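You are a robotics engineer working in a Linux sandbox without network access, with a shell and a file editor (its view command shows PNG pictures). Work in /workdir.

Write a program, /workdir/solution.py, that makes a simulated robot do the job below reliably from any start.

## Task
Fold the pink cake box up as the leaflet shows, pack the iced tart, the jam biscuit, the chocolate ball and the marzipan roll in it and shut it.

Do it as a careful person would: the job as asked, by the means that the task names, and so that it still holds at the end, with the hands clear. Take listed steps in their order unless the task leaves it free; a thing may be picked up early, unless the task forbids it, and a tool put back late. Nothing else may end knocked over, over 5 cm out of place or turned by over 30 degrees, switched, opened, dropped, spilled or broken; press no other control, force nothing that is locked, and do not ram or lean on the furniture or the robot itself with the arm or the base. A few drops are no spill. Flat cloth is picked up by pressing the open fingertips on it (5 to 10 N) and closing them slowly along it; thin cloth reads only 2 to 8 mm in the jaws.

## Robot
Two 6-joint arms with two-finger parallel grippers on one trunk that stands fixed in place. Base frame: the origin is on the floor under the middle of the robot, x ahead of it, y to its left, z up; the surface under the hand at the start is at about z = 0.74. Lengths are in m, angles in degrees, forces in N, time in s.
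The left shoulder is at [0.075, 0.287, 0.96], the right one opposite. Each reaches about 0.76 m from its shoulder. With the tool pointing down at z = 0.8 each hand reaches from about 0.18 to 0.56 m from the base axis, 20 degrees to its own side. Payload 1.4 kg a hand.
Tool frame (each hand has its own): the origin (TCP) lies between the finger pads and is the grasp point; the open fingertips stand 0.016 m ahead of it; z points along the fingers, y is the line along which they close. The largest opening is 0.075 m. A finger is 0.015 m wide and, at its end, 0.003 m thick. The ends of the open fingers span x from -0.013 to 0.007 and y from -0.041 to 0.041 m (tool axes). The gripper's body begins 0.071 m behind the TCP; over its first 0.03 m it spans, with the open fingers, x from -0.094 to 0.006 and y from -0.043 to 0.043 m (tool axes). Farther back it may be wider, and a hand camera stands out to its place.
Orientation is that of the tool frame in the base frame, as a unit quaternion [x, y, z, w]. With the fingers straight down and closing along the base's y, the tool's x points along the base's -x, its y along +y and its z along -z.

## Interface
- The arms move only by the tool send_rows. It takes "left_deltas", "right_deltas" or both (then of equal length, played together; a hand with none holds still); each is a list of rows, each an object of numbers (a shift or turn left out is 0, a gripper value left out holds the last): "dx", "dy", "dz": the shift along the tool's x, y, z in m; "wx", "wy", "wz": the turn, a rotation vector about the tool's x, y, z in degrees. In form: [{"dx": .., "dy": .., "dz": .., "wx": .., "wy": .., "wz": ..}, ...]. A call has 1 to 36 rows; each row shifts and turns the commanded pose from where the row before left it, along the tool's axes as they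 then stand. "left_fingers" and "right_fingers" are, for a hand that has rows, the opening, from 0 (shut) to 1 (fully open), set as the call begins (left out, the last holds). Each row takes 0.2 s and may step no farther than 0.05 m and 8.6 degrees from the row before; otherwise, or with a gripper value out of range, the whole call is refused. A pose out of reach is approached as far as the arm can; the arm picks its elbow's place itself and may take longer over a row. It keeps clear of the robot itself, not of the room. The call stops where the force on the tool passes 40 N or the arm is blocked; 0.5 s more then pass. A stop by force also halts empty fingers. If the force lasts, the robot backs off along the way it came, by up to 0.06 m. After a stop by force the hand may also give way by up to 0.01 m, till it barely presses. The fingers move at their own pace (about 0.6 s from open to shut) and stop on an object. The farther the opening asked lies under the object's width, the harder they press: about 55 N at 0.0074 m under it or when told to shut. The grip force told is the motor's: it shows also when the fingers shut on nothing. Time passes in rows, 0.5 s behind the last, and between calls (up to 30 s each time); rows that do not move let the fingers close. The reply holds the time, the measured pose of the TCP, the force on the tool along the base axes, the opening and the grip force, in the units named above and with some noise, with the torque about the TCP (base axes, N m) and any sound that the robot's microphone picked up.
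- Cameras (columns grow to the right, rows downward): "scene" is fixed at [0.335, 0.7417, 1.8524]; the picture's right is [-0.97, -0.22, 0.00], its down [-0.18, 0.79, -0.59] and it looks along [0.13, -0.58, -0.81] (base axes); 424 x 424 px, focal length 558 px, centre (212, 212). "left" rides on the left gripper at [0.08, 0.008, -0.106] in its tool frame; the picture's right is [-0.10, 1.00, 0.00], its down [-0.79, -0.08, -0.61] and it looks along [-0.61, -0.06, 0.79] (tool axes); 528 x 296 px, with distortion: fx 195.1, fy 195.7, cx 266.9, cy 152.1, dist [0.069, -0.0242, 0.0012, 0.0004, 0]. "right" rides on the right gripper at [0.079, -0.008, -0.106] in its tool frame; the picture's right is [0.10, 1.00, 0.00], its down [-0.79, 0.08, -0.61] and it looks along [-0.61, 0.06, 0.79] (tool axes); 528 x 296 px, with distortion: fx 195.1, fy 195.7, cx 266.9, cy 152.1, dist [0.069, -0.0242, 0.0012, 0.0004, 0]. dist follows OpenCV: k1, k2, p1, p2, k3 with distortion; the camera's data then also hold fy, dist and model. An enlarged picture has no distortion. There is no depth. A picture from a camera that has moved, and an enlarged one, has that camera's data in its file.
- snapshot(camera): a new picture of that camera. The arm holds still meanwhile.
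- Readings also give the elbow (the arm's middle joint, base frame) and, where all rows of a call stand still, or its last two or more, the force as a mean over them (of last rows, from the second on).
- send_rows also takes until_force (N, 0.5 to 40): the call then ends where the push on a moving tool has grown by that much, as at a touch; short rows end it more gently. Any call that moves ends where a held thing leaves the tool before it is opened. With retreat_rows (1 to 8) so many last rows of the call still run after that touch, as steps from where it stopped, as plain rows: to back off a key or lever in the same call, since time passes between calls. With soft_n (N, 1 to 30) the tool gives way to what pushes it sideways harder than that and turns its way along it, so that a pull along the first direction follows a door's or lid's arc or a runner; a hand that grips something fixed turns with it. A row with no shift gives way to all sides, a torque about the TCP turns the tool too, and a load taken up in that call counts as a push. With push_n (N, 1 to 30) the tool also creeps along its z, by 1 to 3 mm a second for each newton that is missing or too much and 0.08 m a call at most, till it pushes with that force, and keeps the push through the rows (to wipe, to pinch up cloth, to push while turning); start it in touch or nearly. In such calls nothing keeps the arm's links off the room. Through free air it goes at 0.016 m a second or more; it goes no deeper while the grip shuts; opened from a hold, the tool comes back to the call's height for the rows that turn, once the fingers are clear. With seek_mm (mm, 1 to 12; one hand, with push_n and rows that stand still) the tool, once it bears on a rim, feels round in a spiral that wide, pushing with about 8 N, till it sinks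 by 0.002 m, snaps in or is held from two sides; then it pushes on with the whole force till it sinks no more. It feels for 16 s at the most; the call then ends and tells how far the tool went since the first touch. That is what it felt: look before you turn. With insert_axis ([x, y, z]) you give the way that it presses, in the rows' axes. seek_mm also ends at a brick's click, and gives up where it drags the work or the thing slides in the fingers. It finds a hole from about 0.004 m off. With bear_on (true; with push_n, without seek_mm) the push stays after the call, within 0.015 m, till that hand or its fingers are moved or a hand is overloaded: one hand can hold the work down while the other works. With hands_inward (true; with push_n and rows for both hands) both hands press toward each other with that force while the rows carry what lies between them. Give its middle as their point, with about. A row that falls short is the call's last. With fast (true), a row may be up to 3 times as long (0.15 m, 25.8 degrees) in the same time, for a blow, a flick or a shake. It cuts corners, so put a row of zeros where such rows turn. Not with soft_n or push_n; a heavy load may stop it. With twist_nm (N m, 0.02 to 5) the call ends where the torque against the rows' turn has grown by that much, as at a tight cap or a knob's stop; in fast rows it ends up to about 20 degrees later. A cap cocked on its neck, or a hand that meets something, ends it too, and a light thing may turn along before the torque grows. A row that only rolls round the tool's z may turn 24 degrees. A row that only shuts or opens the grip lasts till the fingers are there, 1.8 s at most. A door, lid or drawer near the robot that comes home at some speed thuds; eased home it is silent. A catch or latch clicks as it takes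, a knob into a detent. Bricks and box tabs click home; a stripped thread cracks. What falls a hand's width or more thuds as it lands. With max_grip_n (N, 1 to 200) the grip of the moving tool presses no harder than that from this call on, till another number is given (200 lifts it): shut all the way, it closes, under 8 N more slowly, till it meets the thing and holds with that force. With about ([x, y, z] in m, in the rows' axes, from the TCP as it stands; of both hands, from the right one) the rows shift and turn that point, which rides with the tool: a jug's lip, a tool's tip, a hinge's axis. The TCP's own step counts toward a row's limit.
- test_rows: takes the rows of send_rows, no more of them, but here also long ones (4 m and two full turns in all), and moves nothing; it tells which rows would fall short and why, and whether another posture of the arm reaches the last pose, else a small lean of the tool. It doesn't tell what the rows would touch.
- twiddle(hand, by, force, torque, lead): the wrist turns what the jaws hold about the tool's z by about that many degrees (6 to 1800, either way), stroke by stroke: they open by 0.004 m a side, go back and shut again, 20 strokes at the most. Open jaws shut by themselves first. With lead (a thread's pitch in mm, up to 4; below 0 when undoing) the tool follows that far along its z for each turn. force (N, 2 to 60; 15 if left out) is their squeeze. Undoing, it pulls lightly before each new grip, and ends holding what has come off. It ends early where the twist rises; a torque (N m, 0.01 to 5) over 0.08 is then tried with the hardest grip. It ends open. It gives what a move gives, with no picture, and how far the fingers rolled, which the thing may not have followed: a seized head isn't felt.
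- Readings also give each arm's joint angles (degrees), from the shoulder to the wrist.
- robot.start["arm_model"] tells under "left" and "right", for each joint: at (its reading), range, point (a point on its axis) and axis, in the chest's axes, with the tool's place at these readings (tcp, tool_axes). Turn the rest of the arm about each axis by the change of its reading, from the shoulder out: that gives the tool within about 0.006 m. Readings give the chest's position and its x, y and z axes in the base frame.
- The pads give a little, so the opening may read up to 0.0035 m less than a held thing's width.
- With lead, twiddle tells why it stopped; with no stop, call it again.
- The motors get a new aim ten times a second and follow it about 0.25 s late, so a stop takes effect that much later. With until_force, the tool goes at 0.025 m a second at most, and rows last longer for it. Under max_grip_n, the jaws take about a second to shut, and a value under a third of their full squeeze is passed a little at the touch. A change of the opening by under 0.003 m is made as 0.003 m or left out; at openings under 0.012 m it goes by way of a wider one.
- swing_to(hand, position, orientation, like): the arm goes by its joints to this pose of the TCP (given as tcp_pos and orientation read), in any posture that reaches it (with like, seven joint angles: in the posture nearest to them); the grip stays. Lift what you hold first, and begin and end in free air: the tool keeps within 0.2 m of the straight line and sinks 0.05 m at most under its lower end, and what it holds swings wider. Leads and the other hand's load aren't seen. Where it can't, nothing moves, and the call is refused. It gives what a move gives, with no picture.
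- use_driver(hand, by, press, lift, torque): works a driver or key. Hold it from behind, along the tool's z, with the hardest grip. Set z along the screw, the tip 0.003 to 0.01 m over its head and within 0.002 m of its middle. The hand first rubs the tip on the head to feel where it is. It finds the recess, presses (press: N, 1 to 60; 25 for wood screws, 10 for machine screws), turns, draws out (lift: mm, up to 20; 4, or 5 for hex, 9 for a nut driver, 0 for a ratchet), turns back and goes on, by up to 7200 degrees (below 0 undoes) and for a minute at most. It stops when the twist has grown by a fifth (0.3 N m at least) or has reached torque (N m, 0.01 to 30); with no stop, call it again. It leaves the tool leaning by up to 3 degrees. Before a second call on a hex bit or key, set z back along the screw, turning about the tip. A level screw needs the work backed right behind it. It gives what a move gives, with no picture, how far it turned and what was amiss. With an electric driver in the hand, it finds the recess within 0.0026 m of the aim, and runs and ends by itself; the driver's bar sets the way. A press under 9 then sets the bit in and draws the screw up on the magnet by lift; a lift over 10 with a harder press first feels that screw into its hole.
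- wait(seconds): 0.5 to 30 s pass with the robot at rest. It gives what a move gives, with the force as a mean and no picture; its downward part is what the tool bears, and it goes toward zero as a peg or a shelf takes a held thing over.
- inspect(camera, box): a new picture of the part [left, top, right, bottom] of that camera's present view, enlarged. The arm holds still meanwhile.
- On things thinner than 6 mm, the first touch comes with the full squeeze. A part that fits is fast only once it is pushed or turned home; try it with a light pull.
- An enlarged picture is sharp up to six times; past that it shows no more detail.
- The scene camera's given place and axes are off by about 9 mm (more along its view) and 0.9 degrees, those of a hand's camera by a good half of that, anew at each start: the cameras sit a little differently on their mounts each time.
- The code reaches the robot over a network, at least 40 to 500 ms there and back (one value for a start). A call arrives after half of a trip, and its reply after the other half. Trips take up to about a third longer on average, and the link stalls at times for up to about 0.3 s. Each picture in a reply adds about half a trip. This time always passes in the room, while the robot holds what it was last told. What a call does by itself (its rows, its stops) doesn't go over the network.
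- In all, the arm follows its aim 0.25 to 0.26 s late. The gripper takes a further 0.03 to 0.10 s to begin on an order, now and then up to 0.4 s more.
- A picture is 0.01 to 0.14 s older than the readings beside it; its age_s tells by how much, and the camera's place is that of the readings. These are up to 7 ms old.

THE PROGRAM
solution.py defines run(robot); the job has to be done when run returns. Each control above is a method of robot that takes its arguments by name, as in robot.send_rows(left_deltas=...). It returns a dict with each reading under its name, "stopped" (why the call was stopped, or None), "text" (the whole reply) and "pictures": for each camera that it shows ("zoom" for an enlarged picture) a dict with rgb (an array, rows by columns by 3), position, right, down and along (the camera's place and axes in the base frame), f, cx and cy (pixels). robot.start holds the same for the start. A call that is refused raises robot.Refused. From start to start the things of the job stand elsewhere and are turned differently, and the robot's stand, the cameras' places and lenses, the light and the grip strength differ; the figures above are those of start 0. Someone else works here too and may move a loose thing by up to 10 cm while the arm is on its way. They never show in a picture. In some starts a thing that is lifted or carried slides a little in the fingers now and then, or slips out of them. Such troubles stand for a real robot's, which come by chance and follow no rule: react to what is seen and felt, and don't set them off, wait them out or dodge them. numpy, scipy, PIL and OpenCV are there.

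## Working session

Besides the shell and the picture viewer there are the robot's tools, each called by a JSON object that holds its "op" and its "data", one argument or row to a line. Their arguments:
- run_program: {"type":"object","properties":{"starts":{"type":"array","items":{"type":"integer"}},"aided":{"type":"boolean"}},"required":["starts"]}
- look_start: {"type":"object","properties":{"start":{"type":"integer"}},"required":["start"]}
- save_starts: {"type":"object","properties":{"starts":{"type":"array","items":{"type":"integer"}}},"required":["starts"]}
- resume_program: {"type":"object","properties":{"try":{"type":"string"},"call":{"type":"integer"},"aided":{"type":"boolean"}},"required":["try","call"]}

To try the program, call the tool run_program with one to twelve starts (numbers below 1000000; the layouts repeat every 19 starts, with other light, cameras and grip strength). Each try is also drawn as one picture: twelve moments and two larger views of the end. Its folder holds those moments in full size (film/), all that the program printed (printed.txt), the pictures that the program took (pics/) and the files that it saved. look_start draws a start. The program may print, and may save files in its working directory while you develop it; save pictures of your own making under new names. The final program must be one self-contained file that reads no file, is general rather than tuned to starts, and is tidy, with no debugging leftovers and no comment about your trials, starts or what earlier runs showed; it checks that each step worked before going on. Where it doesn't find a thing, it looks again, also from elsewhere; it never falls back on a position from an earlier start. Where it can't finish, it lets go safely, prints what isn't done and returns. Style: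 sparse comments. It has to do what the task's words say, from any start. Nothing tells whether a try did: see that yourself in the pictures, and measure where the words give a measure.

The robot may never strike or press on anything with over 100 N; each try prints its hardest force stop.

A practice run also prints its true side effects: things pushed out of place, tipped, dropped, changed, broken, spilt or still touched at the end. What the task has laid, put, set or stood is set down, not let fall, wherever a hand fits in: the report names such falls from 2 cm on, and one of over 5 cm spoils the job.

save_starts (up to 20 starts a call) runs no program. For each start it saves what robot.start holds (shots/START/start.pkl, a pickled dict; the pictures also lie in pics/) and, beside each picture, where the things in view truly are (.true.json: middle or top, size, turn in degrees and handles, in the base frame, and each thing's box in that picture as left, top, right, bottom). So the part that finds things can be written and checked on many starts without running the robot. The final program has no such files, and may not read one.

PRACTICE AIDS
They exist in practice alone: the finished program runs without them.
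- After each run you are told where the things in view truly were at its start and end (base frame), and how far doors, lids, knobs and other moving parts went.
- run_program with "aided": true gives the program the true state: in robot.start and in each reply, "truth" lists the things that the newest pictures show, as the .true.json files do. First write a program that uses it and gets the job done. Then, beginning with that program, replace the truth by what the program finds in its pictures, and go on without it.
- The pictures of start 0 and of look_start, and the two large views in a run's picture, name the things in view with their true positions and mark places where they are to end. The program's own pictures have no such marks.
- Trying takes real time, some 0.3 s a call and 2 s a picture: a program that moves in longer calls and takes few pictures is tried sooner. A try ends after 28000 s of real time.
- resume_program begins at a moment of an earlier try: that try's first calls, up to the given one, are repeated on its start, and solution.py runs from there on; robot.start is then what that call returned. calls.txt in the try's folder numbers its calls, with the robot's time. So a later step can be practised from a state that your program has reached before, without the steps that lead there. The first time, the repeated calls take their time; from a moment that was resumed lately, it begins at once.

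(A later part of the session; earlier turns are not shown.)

```bash
cd /workdir; cat src/c_rig.py src/d_hands.py
```

```text
# ---------------------------------------------------------------- the robot and what it knows

BOX, ANGLES = slice(0, 3), slice(3, 3 + len(FLAPS))
Fit = namedtuple('Fit', 'score inliers spill bare surprise state covariance')
FINGER_APEXES = np.array([[3, -38.75, -2.3], [3, 38.75, -2.3]])


class Arm:
    def __init__(self, name, start):
        self.name, self.side = name, 1 if name == 'left' else -1
        first = ANGLES.stop + (12 if self.side < 0 else 0)
        self.offsets, self.mount_errors = slice(first, first + 6), slice(first + 6, first + 12)
        self.read(start)
        self.command = self.sent = self.reading
        self.sag, self.drag = np.zeros(6), np.zeros(6)
        self.looked_from = self.joints
        self.calibrations = 0
        (tip, R), picture = self.reading, Picture(start['pictures'][name])
        self.mount = R.T @ (picture.position - tip), R.T @ picture.axes

    def read(self, reply):
        R = Rotation.from_quat(reply[self.name + '_orientation']).as_matrix()
        self.reading = np.array(reply[self.name + '_tcp_pos']) * 1000 + R @ TIP, R
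        self.joints = inverse(self.side, *self.reading)
        self.width = reply[self.name + '_width'] * 1000

    def lead(self, pose):
        """Takes a pose as the next command; returns what to send so that sag and friction are made up for."""
        joints = inverse(self.side, *pose, REACH)
        self.drag = np.clip(self.drag + (joints - inverse(self.side, *self.command, REACH)) / 2, -JOINT_DRAG, JOINT_DRAG)
        self.command = pose
        return forward(self.side, np.clip(joints + self.sag + self.drag, JOINT_RANGE[:, 0] + 1, JOINT_RANGE[:, 1] - 1))

    def strain(self):
        return inverse(self.side, *self.sent) - self.joints - self.sag - self.drag

    def trim(self):
        """Learns the joints' sag while the hand bears on nothing."""
        self.sag = np.clip(self.sag + self.strain(), -2, 2)

    def camera_mount(self, state):
        errors = state[self.mount_errors]
        return self.mount[0] + errors[:3], turn(errors[3:]) @ self.mount[1]

    def camera(self, state, joints=None):
        tip, R = forward(self.side, (self.joints if joints is None else joints) + state[self.offsets])
        position, axes = self.camera_mount(state)
        return tip + R @ position, R @ axes


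def box_frame(state):
    return vec(state[0], state[1], TABLE), rot(Z, state[2])


def assume(state, covariance, index, value, doubt):
    state[index] = value
    covariance[index, :] = covariance[:, index] = 0
    covariance[index, index] = doubt ** 2


def linearise(function, state, indices):
    value = function(state)
    J = np.zeros((len(value), len(state)))
    for i in indices:
        J[:, i] = (function(state + 0.01 * np.eye(len(state))[i]) - value) / 0.01
    return J


def rows_between(start, goal, step, swing):
    """Rows that take the fingertips straight to the goal, each with the pose it ends in."""
    (tip0, R0), (tip1, R1) = start, goal
    w = rotvec(R0.T @ R1)
    n = max(1, int(np.ceil(max(np.linalg.norm(tip1 - tip0) / step, np.linalg.norm(w) / swing))))
    poses = [(tip0 + (tip1 - tip0) * k / n, R0 @ turn(w * k / n)) for k in range(n + 1)]
    rows = []
    for (a, A), (b, B) in zip(poses, poses[1:]):
        shift = A.T @ (b - B @ TIP - a + A @ TIP) / 1000
        rows.append((dict(zip(('dx', 'dy', 'dz', 'wx', 'wy', 'wz'), map(float, (*shift, *w / n)))), (b, B)))
    return rows


class Rig:
    """Keeps one Kalman estimate of the box's pose, its flaps' angles and each arm's joint and camera errors."""

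    def __init__(self, robot):
        self.robot = robot
        self.left, self.right = self.arms = [Arm(name, robot.start) for name in ('left', 'right')]
        self.state = np.zeros(ANGLES.stop + 24)
        arm_errors = [1.2, 1.2, 1.2, 1.8, 1.8, 1.8, 4, 4, 4, 0.35, 0.35, 0.35]
        self.covariance = np.diag(vec(100, 100, 30, *[0.05] * len(FLAPS), *arm_errors * 2) ** 2)
        self.stopped, self.clicks, self.fixed = None, 0, set()

    def angle(self, flap):
        return self.state[ANGLES][FLAPS.index(flap)]

    def doubt(self, flap):
        return np.sqrt(np.diag(self.covariance)[ANGLES][FLAPS.index(flap)])

    def expect(self, flap, angle, doubt):
        assume(self.state, self.covariance, ANGLES.start + FLAPS.index(flap), angle, doubt)

    def loosen(self, shift, yaw):
        self.covariance[BOX, BOX] += np.diag([shift, shift, yaw]) ** 2

    def angles(self, shape):
        return [shape.get(flap, angle) for flap, angle in zip(FLAPS, self.state[ANGLES])]

    def on(self, panel, point, shape=None):
        """Where a point of the flat blank lies in the box's frame, as it's folded now or with some other angles."""
        o, R = panel_frames(self.angles(shape or {}))[panel]
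        return o + R @ point

    def to_world(self, point, R):
        o, B = box_frame(self.state)
        return o + B @ point, B @ R

    def pose(self, arm):
        """Where the fingertips truly are, in the base frame."""
        return forward(arm.side, arm.joints + self.state[arm.offsets])

    def where(self, arm, at=O):
        (o, B), (tip, R) = box_frame(self.state), self.pose(arm)
        return B.T @ (tip + R @ at - o)

    def aim_world(self, arm, point, R, force=O, at=O):
        """The command that brings the tool's point `at` there and lets it push with that force."""
        joints = inverse(arm.side, point - R @ at, R)
        torques = jacobian(arm.side, joints).T @ np.r_[force, np.cross(R @ at, force)]
        return forward(arm.side, joints - self.state[arm.offsets] + np.degrees(torques / JOINT_STIFFNESS))

    def aim(self, arm, point, R, force=O, at=O):
        return self.aim_world(arm, *self.to_world(point, R), box_frame(self.state)[1] @ force, at)

    def push(self, arm):
        """The force that the joints' deflection tells of, in the box's axes."""
        weights = 1 / vec(6, 8, 7, 0.7, 0.7, 0.7)
        torques = JOINT_STIFFNESS * np.radians(arm.strain())
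        J = jacobian(arm.side, arm.joints)[:3]
        return box_frame(self.state)[1].T @ np.linalg.lstsq(J.T * weights[:, None], weights * torques, rcond=None)[0]

    def take(self, reply):
        for arm in self.arms:
            arm.read(reply)
        self.stopped = reply['stopped'] or ('out of reach' if 'out of reach' in reply['text'] else None)
        self.clicks += reply['text'].count('click')
        return reply

    def run(self, paths, step=25, swing=7.5, openings=None, pause=0, **options):
        """Plays the arms' lists of commands together; tells whether they ran to their end."""
        plans = {}
        for arm, path in paths.items():
            plans[arm], path = [], [arm.lead(pose) for pose in path]
            for start, goal in zip([arm.sent] + path, path or [arm.sent]):
                plans[arm] += rows_between(start, goal, step, swing)
        length = max(map(len, plans.values())) + pause
        for first in range(0, length, 36):
            arguments = dict(options)
            for arm, plan in plans.items():
                plan += [({'dx': 0.0}, plan[-1][1])] * (length - len(plan))
                arguments[arm.name + '_deltas'] = [row for row, _ in plan[first:first + 36]]
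                arm.sent = plan[first:first + 36][-1][1]
            for arm, opening in (openings or {}).items():
                arguments[arm.name + '_fingers'] = float(np.clip(opening / 75, 0, 1))
            self.take(self.robot.send_rows(**arguments))
            if self.stopped:
                for arm in self.arms:
                    if arm in plans or f'({arm.name} hand)' in self.stopped:
                        arm.command = arm.sent = arm.reading
                return False
        return True

    def move(self, arm, *path, opening=None, **options):
        return self.run({arm: list(path)}, openings=None if opening is None else {arm: opening}, **options)

    def wait(self, seconds):
        self.take(self.robot.wait(seconds=seconds))

    def transit(self, arm, goal, height):
        """Commands that rise to a height over the table, swing over by the joints and come down on the goal."""
        def raised(tip, R):
            overhang = max(0, np.max(BALL_RADII[7:] - HAND_BALLS @ R[2]))
            return within_reach(arm.side, vec(*tip[:2], max(tip[2], TABLE + height + overhang)), R)

        ends = [raised(*arm.command), raised(*goal)]
        first, last = (inverse(arm.side, *pose) for pose in ends)
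        path = [ends[0]]
        n = int(np.ceil(max(np.abs(last - first).max() / 14, np.linalg.norm(ends[1][0] - ends[0][0]) / 70, 1)))
        path += [raised(*forward(arm.side, first + (last - first) * k / n)) for k in range(1, n + 1)]
        return [pose for before, pose in zip([arm.command] + path, path + [goal])
                if np.linalg.norm(pose[0] - before[0]) + np.linalg.norm(pose[1] - before[1]) > 1e-3]

    def snapshot(self, arm):
        picture = Picture(self.robot.snapshot(camera=arm.name)['pictures'][arm.name])
        R = picture.axes @ arm.mount[1].T
        arm.joints = inverse(arm.side, picture.position - R @ arm.mount[0], R)
        moved = np.minimum(np.abs(arm.joints - arm.looked_from) / 25, 1)
        self.covariance[arm.offsets, arm.offsets] += np.diag(0.04 * moved + 0.002)
        arm.looked_from = arm.joints
        if not self.stopped:
            arm.trim()
        if arm.width > 74 and arm.calibrations < 4:
            self.calibrate(arm, picture)
        return self.mask_hands(arm, picture)

    def mask_hands(self, arm, picture):
        position, axes = arm.camera(self.state)
        for each in self.arms:
            tip, R = self.pose(each)
            hulls = [tip + hull @ R.T for hull in hand_hulls(each.width)]
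            if each is not arm:
                balls = arm_balls(each.side, each.joints + self.state[each.offsets])
                hulls += [centre + 1.3 * radius * np.r_[np.eye(3), -np.eye(3)] for centre, radius in zip(balls, BALL_RADII[:12])]
            picture.hide([(hull - position) @ axes for hull in hulls], 5 if each is arm else 12)
        return picture

    def update(self, function, indices, value, doubt, gate):
        """Corrects the estimate by a measured value of a function of it, unless that is too far off."""
        J = linearise(function, self.state, indices)
        spread, surprise = J @ self.covariance @ J.T + doubt ** 2 * np.eye(len(J)), value - function(self.state)
        if surprise @ np.linalg.solve(spread, surprise) > gate:
            return False
        gain = self.covariance @ J.T @ np.linalg.inv(spread)
        self.state = self.state + gain @ surprise
        self.covariance = self.covariance - gain @ J @ self.covariance
        return True

    def feel_table(self, arm, at, height):
        """Learns from a light touch at a known height."""
        def level(state):
            tip, R = forward(arm.side, arm.joints + state[arm.offsets])
            return (tip + R @ at)[2:] - TABLE

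        self.note(f'touch {level(self.state)[0] - height:.1f}')
        self.update(level, np.r_[arm.offsets], height, 1, 30)

    def calibrate(self, arm, picture):
        """Learns how the camera sits from where it sees the open fingertips."""
        def apexes(state):
            position, axes = arm.camera_mount(state)
            return picture.project((FINGER_APEXES - position) @ axes).ravel()

        seen = picture.fingertips(picture.project((FINGER_APEXES - arm.mount[0]) @ arm.mount[1]))
        if seen is not None:
            arm.calibrations += self.update(apexes, np.r_[arm.mount_errors], seen.ravel(), 0.8, 20)

    def view(self, arm, state=None):
        """The camera's pose in the box's frame."""
        state = self.state if state is None else state
        (o, B), (position, axes) = box_frame(state), arm.camera(state)
        return B.T @ (position - o), B.T @ axes

    def fit(self, arm, picture, state, covariance, spans=(20, 12, 6, 4, 3, 3)):
        """Corrects an estimate by a picture and rates the result."""
        position, axes = self.view(arm, state)

        def seen(other):
            p, R = self.view(arm, other)
            return np.r_[p - position, rotvec(R @ axes.T), other[ANGLES] - state[ANGLES]]

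        J = linearise(seen, state, np.r_[BOX, ANGLES, arm.offsets, arm.mount_errors])
        spread = J @ covariance @ J.T + np.diag(np.r_[[0.3] * 3, [0.1] * 3, [0.01] * len(FLAPS)]) ** 2
        change, left, inliers = fit_box(picture, position, axes, state[ANGLES], spread, spans)
        mask = picture.silhouette(position + change[:3], turn(change[3:6]) @ axes, state[ANGLES] + change[6:])
        core = cv2.erode(mask, np.ones((5, 5), np.uint8)) > 0
        around = cv2.dilate(mask, np.ones((41, 41), np.uint8)) > cv2.dilate(mask, np.ones((7, 7), np.uint8))
        patches = cv2.connectedComponents(np.uint8(picture.pink))[1]
        joined = np.isin(patches, np.unique(patches[picture.pink & core]))
        pink = max(np.sum(picture.pink & core), 1)
        spill, bare = np.sum(joined & around) / pink, np.sum((picture.evidence < 0) & core) / pink
        surprise = change @ np.linalg.solve(spread, change)
        gain = covariance @ J.T @ np.linalg.inv(spread)
        return Fit(inliers + np.sum(picture.evidence * mask, dtype=int) / 25 - surprise / 2, inliers, spill, bare, surprise,
                   state + gain @ change, covariance - gain @ (spread - left) @ gain.T)

    def search(self, arm, picture, reach, yaws, scene=None):
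        """Fits for a box that may lie anywhere around, its free flaps in doubt."""
        views = [(picture, *arm.camera(self.state))] + ([(scene, scene.position, scene.axes)] if scene else [])
        fits = []
        for pose in search_box(views, self.state[ANGLES], self.state[BOX], reach, yaws):
            state, covariance = self.state.copy(), self.covariance + np.diag(self.play(6)) ** 2
            for i in range(3):
                assume(state, covariance, i, pose[i], (20, 20, 8)[i])
            fit = self.fit(arm, picture, state, covariance, (30, 20, 12, 6, 4, 3, 3))
            o, B = box_frame(fit.state)
            extra = scene.agreement(B.T @ (scene.position - o), B.T @ scene.axes, fit.state[ANGLES]) / 25 if scene else 0
            fits.append(fit._replace(score=fit.score + extra - 15))
        return fits

    def play(self, degrees):
        """A doubt for each entry of the state that is the angle of a bent flap which nothing holds."""
        doubts = np.zeros(len(self.state))
        doubts[ANGLES] = [degrees * (abs(self.angle(flap)) > 4 and flap not in self.fixed) for flap in FLAPS]
        return doubts

    def adopt(self, fits):
        self.best = best = max(fits, key=lambda fit: fit.score)
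        if best.inliers < 25 or best.spill > 0.06:
            return False
        self.state, self.covariance = best.state, best.covariance
        return True

    def look(self, arm, flap=None, angles=(None,), doubt=5):
        """Updates the estimate from a new picture, trying each of several angles for a flap."""
        return self.judge(arm, self.snapshot(arm), flap, angles, doubt)

    def judge(self, arm, picture, flap, angles, doubt):
        self.covariance += np.diag(self.play(1)) ** 2
        fits = []
        for angle in angles:
            state, covariance = self.state.copy(), self.covariance.copy()
            if flap:
                assume(state, covariance, ANGLES.start + FLAPS.index(flap), angle, doubt)
            fits.append(self.fit(arm, picture, state, covariance))
        best = max(fits, key=lambda fit: fit.score)
        if best.inliers < 45 or best.spill > 0.015 or best.surprise > 30:
            fits += self.search(arm, picture, 132, self.state[2] + np.arange(-48, 49, 6))
        return self.adopt(fits)
# ---------------------------------------------------------------- moves; poses are in the box's frame unless named otherwise

FREE_NEAR, FREE_FAR, FREE_RIGHT = 180, 628, 32


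def hand(yaw, toward=X, lean=0):
    """Tool axes, fingers down: the camera behind the heading yaw, the tips swung by lean toward a direction."""
    return rot(np.cross(toward, Z), lean) @ rot(Z, yaw) @ DOWN


def pad(R, direction, opening=75):
    """The tool's point at the end of the finger pad that lies toward a direction."""
    return np.sign(R[:, 1] @ direction) * opening / 2 * Y


def lower_corner(R):
    return np.clip(-60 * R[2, 0], -5, 5) * X


def astride(inward, camera_side, skew=0):
    """Tool axes, on the flat blank, with a pad on each face of the card and the fingers pointing inward."""
    return rot(Z, skew) @ np.c_[camera_side, np.cross(inward, camera_side), inward]


def family(flap):
    return [flap] + [name for child, panel in PANELS.items() if panel[0] == flap for name in family(child)]


class Hands(Rig):
    def note(self, *a):
        pass

    def rim(self):
        return place(self.state[ANGLES], RIM, RIM_OWNER)[0]

    def held(self, panel, point, R, shape=None):
        """The pose of a hand that holds a panel at a point of the flat blank."""
        o, F = panel_frames(self.angles(shape or {}))[panel]
        return o + F @ point, F @ R

    def go(self, arm, *poses, force=O, at=O, **options):
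        return self.move(arm, *[self.aim(arm, *pose, force, at) for pose in poses], **options)

    def travel(self, arm, goal, opening):
        height = max(self.rim()[:, 2].max(), 40) + 30
        return self.move(arm, *self.transit(arm, goal, height), opening=opening, step=40, swing=8.2)

    def park(self, arm):
        self.travel(arm, (vec(300, 460 if arm is self.left else -300, 950), DOWN), None)

    def peer(self, arm, point, R, *guesses, at=O):
        """Goes to a pose by the box with open fingers and looks at it from there."""
        self.travel(arm, within_reach(arm.side, *self.aim(arm, point, R, at=at)), 75)
        if not self.look(arm, *guesses):
            raise Failure('the box is lost from sight')

    def hover(self, arm, point, R, *guesses, at=O):
        """Peers until the box is found where it was expected."""
        for _ in range(3):
            self.peer(arm, point, R, *guesses, at=at)
            if np.linalg.norm(self.where(arm, at) - point) < 15:
                return
        raise Failure(f'the {arm.name} hand does not get to the box')

    def pin(self, arm, spot, R, force=12):
        """Holds the card down with the shut fingers."""
        at = lower_corner(R)
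        self.hover(arm, spot - 95 * R[:, 2], R, at=at)
        self.go(arm, (spot - 85 * R[:, 2], R), at=at, opening=0, pause=1)
        self.go(arm, (spot - 13 * R[:, 2], R), at=at, step=20)
        touch, pressed = (self.aim(arm, spot + CARD * Z, R, -f * Z, at)[0] for f in (0, force))
        force *= 132 / max(132, np.linalg.norm(pressed - touch))
        self.go(arm, (spot + CARD * Z, R), at=at, step=5)
        self.move(arm, *[self.aim(arm, spot + CARD * Z, R, -f * force * Z, at) for f in (0.33, 0.67, 1)], step=12)

    def withdraw(self, arm, distance=85, opening=None):
        """Lets off any push and draws the hand back along its fingers."""
        tip, R = self.pose(arm)
        back = within_reach(arm.side, *self.aim_world(arm, tip - distance * R[:, 2], R))
        self.move(arm, self.aim_world(arm, tip, R), back, opening=opening)

    def in_free_area(self, x, y, yaw):
        """The nearest pose at which the box keeps off the robot, the tray and the leaflet."""
        reach = self.rim() @ rot(Z, yaw).T
        x = max(min(x, FREE_FAR - reach[:, 0].max()), FREE_NEAR - reach[:, 0].min())
        return vec(x, max(y, FREE_RIGHT - reach[:, 1].min()), yaw)

    def carry(self, arm, pose, goal, force=O):
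        """Takes the box along to a pose (x, y, yaw) with a hand that holds it."""
        start, path = self.state[BOX].copy(), []
        for share in np.linspace(0, 1, 2 + int(abs(goal[2] - start[2]) / 12)):
            self.state[BOX] = self.in_free_area(*(start + share * (goal - start)))
            path.append(self.aim(arm, *pose, force))
        self.move(arm, *path, step=14, swing=5, pause=1)
        self.loosen(5, 3)

    def drag(self, goal, force=6):
        """Slides the flat blank's middle to a place (x, y)."""
        arm, R = self.left, hand(-self.state[2])
        self.pin(arm, O, R, force)
        spot, shift = self.where(arm) * [1, 1, 0] + CARD * Z, np.r_[goal - self.state[:2], 0]
        self.state[:2] = goal
        self.go(arm, (spot, R), force=force * (0.8 * box_frame(self.state)[1].T @ unit(shift) - Z), step=12, pause=1)
        self.withdraw(arm)
        self.loosen(10, 5)
```

```bash
cd /workdir; cat src/e_fold.py
```

```text
# ---------------------------------------------------------------- folding

BACK_POSE = vec(403, 174, 75)
# For each ear, as its sweep begins and ends: the hand's heading, where it leans and how far, and the tips' height.
SWEEPS = {
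    'left front ear': ((80, -40, 22, 18), (75, -125, 22, 19)),
    'left back ear': ((-68, -70, 50, 24), (-68, -70, 32, 24)),
    'right front ear': ((100, 65, 38, 18), (55, 110, 30, 20)),
    'right back ear': ((68, 70, 50, 24), (68, 70, 32, 24)),
}


def sprung(angle):
    """Where a crease comes to rest after it was held at an angle."""
    return 0.634 * angle - 5


class Folder(Hands):
    EARS = vec(370, 230, 2)

    def check_grip(self, arm, flap):
        if not 0.4 < arm.width < 8:
            raise Failure(f'the {flap} is not in the fingers')

    def pinch(self, arm, flap, edge, outward, camera_side, press=18, squeeze=16, tilt=31):
        """Bends a flat flap up: one finger stands on the panel behind it, the other takes its edge along."""
        tilted = lambda angle: rot(np.cross(outward, Z), angle) @ hand(bearing(-camera_side))
        middle = lambda height: self.on(flap, edge, {flap: 0.85 * self.angle(flap)}) * [1, 1, 0] - 33 * outward + height * Z
        R = tilted(-1.2)
        self.hover(arm, middle(60), R)
        self.go(arm, (middle(10), R), step=15)
        self.look(arm)
        self.go(arm, (middle(CARD / 2), R), force=-5 * Z, step=5, pause=1)
        self.feel_table(arm, O, CARD / 2)
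        self.go(arm, (middle(CARD / 2), R), force=-press * Z, step=5)
        self.move(arm, opening=54 - np.clip(self.angle(flap) - 8, 0, 20) / 2, max_grip_n=squeeze)
        at = pad(R, -outward, arm.width + 2)
        anchor = self.where(arm, at) * [1, 1, 0] + CARD * Z
        self.go(arm, (anchor, tilted(tilt)), force=-press * Z, at=at, swing=8)
        self.note('tilted', arm, at)
        self.go(arm, (anchor + 2 * Z, tilted(tilt)), at=at, opening=75, max_grip_n=200)
        self.go(arm, (anchor + 45 * Z, tilted(tilt / 2)), at=at)
        self.loosen(9, 2)
        self.peer(arm, middle(125), tilted(20), flap, self.angle(flap) + vec(3, 12), 4)
        self.note('rest', arm, at)

    def lift_flap(self, flap, edge, outward, camera_side, enough):
        for count in range(8):
            self.pinch(self.left, flap, edge, outward, camera_side)
            if self.angle(flap) > enough * min(1, 1.2 - count / 10):
                return
        raise Failure(f'the {flap} does not come off the table')

    def scoop(self, arm, flap, edge, A, opening=44):
        """Slides a finger under a flap that stands off the table and grips it; returns the point held."""
        angle = np.clip(self.angle(flap) * 1.25 + 25, 50, 85)
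        R = self.held(flap, edge, A, {flap: angle})[1]
        outward = np.cross(Z, PANELS[flap][2])
        at = pad(R, outward, opening) + lower_corner(R)
        self.hover(arm, self.on(flap, edge) + 15 * outward + 35 * Z, R, at=at)
        overlap = min(22, (self.on(flap, edge)[2] - 4.5) / -R[2, 2])
        under = self.on(flap, edge) + overlap * R[:, 2]
        self.go(arm, (under + 16 * outward + 10 * Z, R), at=at, opening=opening, step=15)
        self.go(arm, (under + 16 * outward, R), (under - 2 * outward, R), at=at, step=6)
        self.note('under', arm, at)
        point = edge + overlap * A[:, 2]
        self.go(arm, self.held(flap, point, A, {flap: angle}), opening=0, step=12, pause=1)
        self.expect(flap, angle, 5)
        self.loosen(4, 2)
        self.note(f'gripped {overlap:.0f} {arm.width:.2f}', arm)
        self.check_grip(arm, flap)
        return point

    def shift_box(self, goal):
        """Carries the box by its front wall to a pose (x, y, yaw)."""
        arm, grip = self.left, self.held('front', vec(-90, 0, 0), astride(X, Y), {'front': 90})
        self.hover(arm, grip[0] + 50 * Z, grip[1])
        self.go(arm, grip, step=15)
        self.move(arm, opening=0)
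        self.carry(arm, (grip[0] + 2 * Z, grip[1]), goal)
        self.go(arm, grip, force=-2 * Z)
        self.move(arm, opening=75)
        self.peer(arm, grip[0] + 70 * Z, grip[1])

    def sweep_ear(self, arm, ear, top=150, push=1.5):
        """Takes an ear round with the shut fingers until it's bent well past the right angle."""
        side, end = arm.side, 1 if 'back' in ear else -1
        start = min(self.angle(ear), 90) - 8
        first, last = vec(*SWEEPS[ear][0]), vec(*SWEEPS[ear][1])

        def pose(angle):
            *axes, height = first + (last - first) * np.clip((angle - 20) / 90, 0, 1)
            return self.on(ear, vec((HALF_DEPTH + height) * end, 130.5 * side, -11), {ear: angle}), \
                hand(axes[0], heading(axes[1]), axes[2])

        def inward(angle):
            return unit(self.on(ear, Z, {ear: angle}) - self.on(ear, O, {ear: angle}))

        tip, R = pose(start)
        self.hover(arm, tip - 60 * R[:, 2], R)
        self.go(arm, (tip - 50 * R[:, 2], R), opening=0, pause=1)
        self.go(arm, (tip, R), step=12)
        self.note('behind', arm)
        self.move(arm, *[self.aim(arm, *pose(a), push * min(a / 90, 1) * inward(a)) for a in np.linspace(start + 10, top, 14)], step=10)
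        self.note('swept', arm)
        self.wait(6)
        self.note('held', arm)
        self.go(arm, *map(pose, np.linspace(top, 80, 5)))
        tip, R = pose(80)
        self.go(arm, (tip + 60 * Z, R))
        wall = PANELS[ear][0]
        self.expect(wall, self.angle(wall) - 4, 4)
        self.loosen(2, 1)
        self.peer(arm, vec(30 - 20 * end, 110 * side, 130), hand(-68 * side, heading(-70 * side), 25), ear, (86, 3), 3)
        self.note('rest', arm)
        return self.angle(ear) > 45

    def fold_ear(self, arm, ear):
        if not any(self.sweep_ear(arm, ear) for _ in range(3)):
            raise Failure(f'the {ear} does not fold in')

    def fold_front(self):
        """Stands the front wall up, turns the box by it to where the wrist has room, and bends it well over."""
        arm = self.left
        for side in (1,) if self.state[2] > -12 else (-1, 1):
            edge, A = vec(-110.5, 30 * side, 0), astride(X, side * Y)
            if self.angle('front') < 36:
                self.lift_flap('front', edge, -X, side * Y, 36)
            point = self.scoop(arm, 'front', edge, A)
            at = lambda angle: self.held('front', point, A, {'front': angle})
            self.go(arm, *map(at, np.linspace(self.angle('front'), 90, 3)), force=-8 * Z, step=10)
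            self.expect('front', 90, 3)
            self.carry(arm, (self.where(arm) + 3 * Z, at(90)[1]), BACK_POSE if side > 0 else vec(370, 240, 22))
            self.note('carried', arm)
            top = 145 if side > 0 else 100
            self.go(arm, *map(at, np.linspace(90, top, 12)), force=-10 * Z, step=10)
            self.note('over', arm)
            self.wait(8)
            self.go(arm, *map(at, np.linspace(top, 90, 6)), force=-4 * Z)
            self.move(arm, opening=75)
            self.withdraw(arm)
            self.expect('front', sprung(top), 2)
            self.look(arm)
            self.note('front done', arm)

    def fold_back(self):
        """Takes the lid round by its wing, and the back wall with it, while the other hand holds the floor down."""
        arm, A = self.left, astride(-Y, -X, -20)
        self.lift_flap('left wing', vec(180, 125.5, 0), Y, -X, 20)
        self.pin(self.right, vec(-10, -40, 0), hand(0, X, 30), 17)
        point = self.scoop(arm, 'left wing', vec(166, 125.5, 0), A)
        at = lambda back, lid: self.held('left wing', point, A, {'back': back, 'lid': lid, 'left wing': 65})
        lid = lambda back: np.interp(back, [0, 25, 50, 90, 120, 144], [0, -30, -55, -70, -76, -80])
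        self.move(arm, *[self.aim(arm, *at(b, lid(b)), (5 + (b > 75)) * rot(Y, -b) @ Z) for b in np.linspace(0, 144, 16)], step=8)
        self.note('over', arm)
        self.wait(12)
        self.note('held', arm)
        self.go(arm, *[at(90 + 54 * s, -42 - 38 * s) for s in (0.75, 0.5, 0.25, 0)], step=10)
        tip, R = at(90, -42)
        self.move(arm, opening=50)
        self.go(arm, (tip - 40 * R[:, 2], R))
        self.move(arm, opening=75)
        for flap, angle, doubt in (('back', 76, 5), ('lid', -37, 6), ('left wing', 35, 4),
                                   ('left back ear', -3, 4), ('right back ear', -3, 4)):
            self.expect(flap, angle, doubt)
        self.loosen(7, 3)
        self.look(arm)
        self.note('back done', arm)
        self.withdraw(self.right)
        self.park(self.right)

    def fold_ears(self):
        left, right = self.arms
        self.shift_box(self.EARS)
        self.park(left)
        self.pin(right, vec(10, -50, 0), hand(-30, heading(30), 30))
        for ear in ('left front ear', 'left back ear'):
            self.fold_ear(left, ear)
        self.withdraw(right)
        self.park(right)
        self.pin(left, vec(0, 50, 0), hand(-75, heading(-90), 35))
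        for ear in ('right front ear', 'right back ear'):
            self.fold_ear(right, ear)

    def stand_front(self, arm):
        """Nudges the front wall upright, so that its ears sink below the side walls' tops."""
        R = hand(70, Y, 25)
        outside = lambda gap, z=35: (vec(-HALF_DEPTH - 4 - gap, -45, z), R)
        self.travel(arm, self.aim(arm, *outside(25, 75)), 0)
        self.go(arm, outside(25), step=15)
        self.go(arm, outside(0), force=2 * X, step=6, pause=3)
        self.note('stood', arm)
        self.go(arm, outside(15), outside(15, 75))
        self.expect('front', 86, 3)

    def fold_right_side(self):
        left, right = self.arms
        self.stand_front(right)
        self.lift_edge(right)
        self.raise_side(right)
        self.withdraw(left)
        self.hold_ear(left)
        self.loosen(5, 3)
        self.hover(right, vec(-5, -150, 105), hand(0, X, 15))
        self.roll_side(right)
        if not self.lock_side(right):
            raise Failure('the right tabs do not click')
        self.withdraw(left, opening=34)
        self.loosen(3, 2)

    def fold_left_side(self):
        left, right = self.arms
        self.lift_edge(left)
        self.raise_side(left)
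        self.roll_side(left)
        if not self.lock_side(left):
            raise Failure('the left tabs do not click')
        self.leave_wall(left)
        for flap, angle, doubt in (('left wing', 15, 12), ('right wing', 0, 8), ('lid', -41, 8), ('tuck', 0, 4)):
            self.expect(flap, angle, doubt)
        self.loosen(3, 2)
        self.peer(left, vec(20, 110, 170), hand(0, X, 30))
        self.leave_wall(right)
        self.park(right)

    def leave_wall(self, arm):
        self.go(arm, (self.where(arm), hand(0, X, 15)))
        self.move(arm, opening=30)
        self.withdraw(arm)
        self.move(arm, opening=75)

    def lift_edge(self, arm, push=8):
        """Raises a side flap's free edge by pushing a pad against it and drawing it up."""
        side, name = arm.side, arm.name
        inward = -side * Y

        def aim(y, z, force=O, tilt=2):
            R = rot(X, -tilt * side) @ hand(0, X, tilt / 2)
            return self.aim(arm, vec(0, y * side, z), R, force, pad(R, side * Y))

        R = rot(X, -8 * side) @ hand(0)
        at = pad(R, side * Y)
        self.hover(arm, vec(0, 205 * side, 70), R, at=at)
        self.move(arm, aim(203, 14), step=15)
        self.look(arm)
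        self.move(arm, aim(202, 0, -8 * Z), aim(197, 0, push * inward - 8 * Z), aim(197, 0, push * inward - 3 * Z), step=4)
        self.move(arm, aim(197, 5, push * inward + Z), step=2)
        self.move(arm, aim(193, 18, 3.5 * inward + Z), aim(177, 37, 2.5 * inward + Z, 6), aim(150, 50, 2 * inward + Z, 12), step=5)
        self.note('lifted', arm, at)
        self.wait(2)
        self.move(arm, aim(190, 50, O, 12), aim(215, 70, O, 12))
        for part, angle, doubt in (('outer', 1, 1.5), ('top', 33, 10), ('inner', 6, 4)):
            self.expect(f'{name} {part}', angle, doubt)
        self.look(arm, name + ' top', (35, 15, 0), 7)
        self.note('rest', arm, at)

    def raise_side(self, arm):
        """Takes the outer wall up with a pad under the inner one and holds it till its crease has set."""
        side, name = arm.side, arm.name
        R = rot(X, -35 * side) @ hand(0, X, 10)
        at = pad(R, side * Y, 56)
        aim = lambda y, z, force=O: self.aim(arm, vec(0, y * side, z), R, force, at)

        def arc(angle, force=1.5):
            y, z, _ = vec(91, 0, 0) + 69 * heading(angle)
            return aim(y, z, force * rot(X, side * angle) @ Z)

        _, y, z = np.abs(self.on(name + ' inner', vec(0, 197.2 * side, 0)))
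        low = max(z - 26, 4)
        y -= 0.7 * (z - low)
        self.move(arm, aim(y + 32, low + 25), aim(y + 16, low), opening=56, step=12)
        self.note('before', arm, at)
        self.move(arm, aim(y, low), *map(arc, (16, 30)), step=5)
        self.note('under', arm, at)
        self.move(arm, *map(arc, (45, 60, 75, 88, 97)), step=7)
        self.note('up', arm, at)
        self.wait(6)
        self.move(arm, arc(75, 0), arc(50, 0), aim(175, 60), aim(205, 80))
        for part, angle, doubt in (('outer', 47, 6), ('top', 31, 5), ('inner', 7, 3)):
            self.expect(f'{name} {part}', angle, doubt)
        self.look(arm)
        self.note('rest', arm, at)

    def hold_ear(self, arm, lean=35):
        """Grips the folded back ear and sets it down on the floor, which stands the back wall upright."""
        ear, A = arm.name + ' back ear', None
        final = vec(26, 88 * arm.side, 24), hand(0, X, lean)

        def pose(back):
            Q = rot(-Y, back - 90)
            return HALF_DEPTH * X + Q @ (final[0] - HALF_DEPTH * X), Q @ final[1]

        tip, R = pose(min(self.angle('back'), 85))
        self.hover(arm, tip - 55 * R[:, 2], R)
        self.go(arm, (tip - 45 * R[:, 2], R), opening=34, pause=1)
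        self.go(arm, (tip, R), step=12)
        self.move(arm, opening=0)
        self.note('ear gripped', arm)
        self.move(arm, self.aim(arm, *pose(82), -3 * Z), self.aim(arm, *pose(91), -8 * Z), step=5, pause=1)
        self.expect('back', 90, 2)
        self.note('ear down', arm)

    def roll_side(self, arm, lean=15):
        """Takes the flap over the ears with one finger while the other backs the outer wall."""
        side = arm.side

        def fork(y, z, tilt, opening=48):
            R = rot(X, -side * tilt) @ hand(0, X, lean)
            return vec(-5, side * y, z) - R @ pad(R, -side * Y, opening), R

        around = lambda angle, radius=39: vec(94, 52) + radius * heading(angle)[:2]
        self.go(arm, fork(170, 100, 30), fork(160, 72, 30), opening=48)
        self.note('behind', arm)
        self.go(arm, fork(138, 74, 30), fork(110, 86, 35), fork(*around(115), 40), step=8)
        self.note('115', arm)
        self.go(arm, fork(*around(135), 42), fork(*around(155), 34), fork(*around(180), 22), step=5)
        self.note('180', arm)
        for angle, opening, tilt in ((200, 44, 14), (220, 37, 10), (240, 25, 6)):
            self.go(arm, fork(*around(angle, 37), tilt, opening), force=-2 * Z, opening=opening, step=5, max_grip_n=30, pause=1)
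            self.note(f'fork {angle}', arm)

    def lock_side(self, arm, lean=15):
        """Clamps the two walls lightly and slides down them, so that the pad drags the tabs into their slots."""
        wall = lambda z, y: (vec(-12, y, z), hand(0, X, lean))
        y, self.clicks = 86 * arm.side, 0
        for height in (15, 22, 10, 22, 7, 22):
            self.go(arm, wall(height, y - 3 * arm.side), opening=17, step=6, pause=1, max_grip_n=200)
            self.go(arm, wall(2 * height - self.where(arm)[2], y), opening=0, max_grip_n=18, pause=3)
            self.note('squeezed', arm)
            if arm.width > 8:
                self.move(arm, opening=0, max_grip_n=200, pause=1)
                self.note('hard', arm)
            _, y, z = self.where(arm)
            self.move(arm, opening=0, max_grip_n=6, pause=2)
            self.move(arm, self.aim(arm, *wall(z, y), -7 * Z), self.aim(arm, *wall(5, y), -12 * Z), step=5, pause=3)
            self.note('slid', arm)
            if self.clicks:
                break
            self.go(arm, wall(4, y), opening=17, max_grip_n=200)
        self.move(arm, opening=0, max_grip_n=200)
        for part in ('outer', 'top', 'inner', 'front ear', 'back ear'):
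            self.expect(f'{arm.name} {part}', 90, 0.5)
            self.fixed.add(f'{arm.name} {part}')
        self.expect('front', 87, 1.5)
        self.expect('back', 88, 1.5)
        return self.clicks > 0
```

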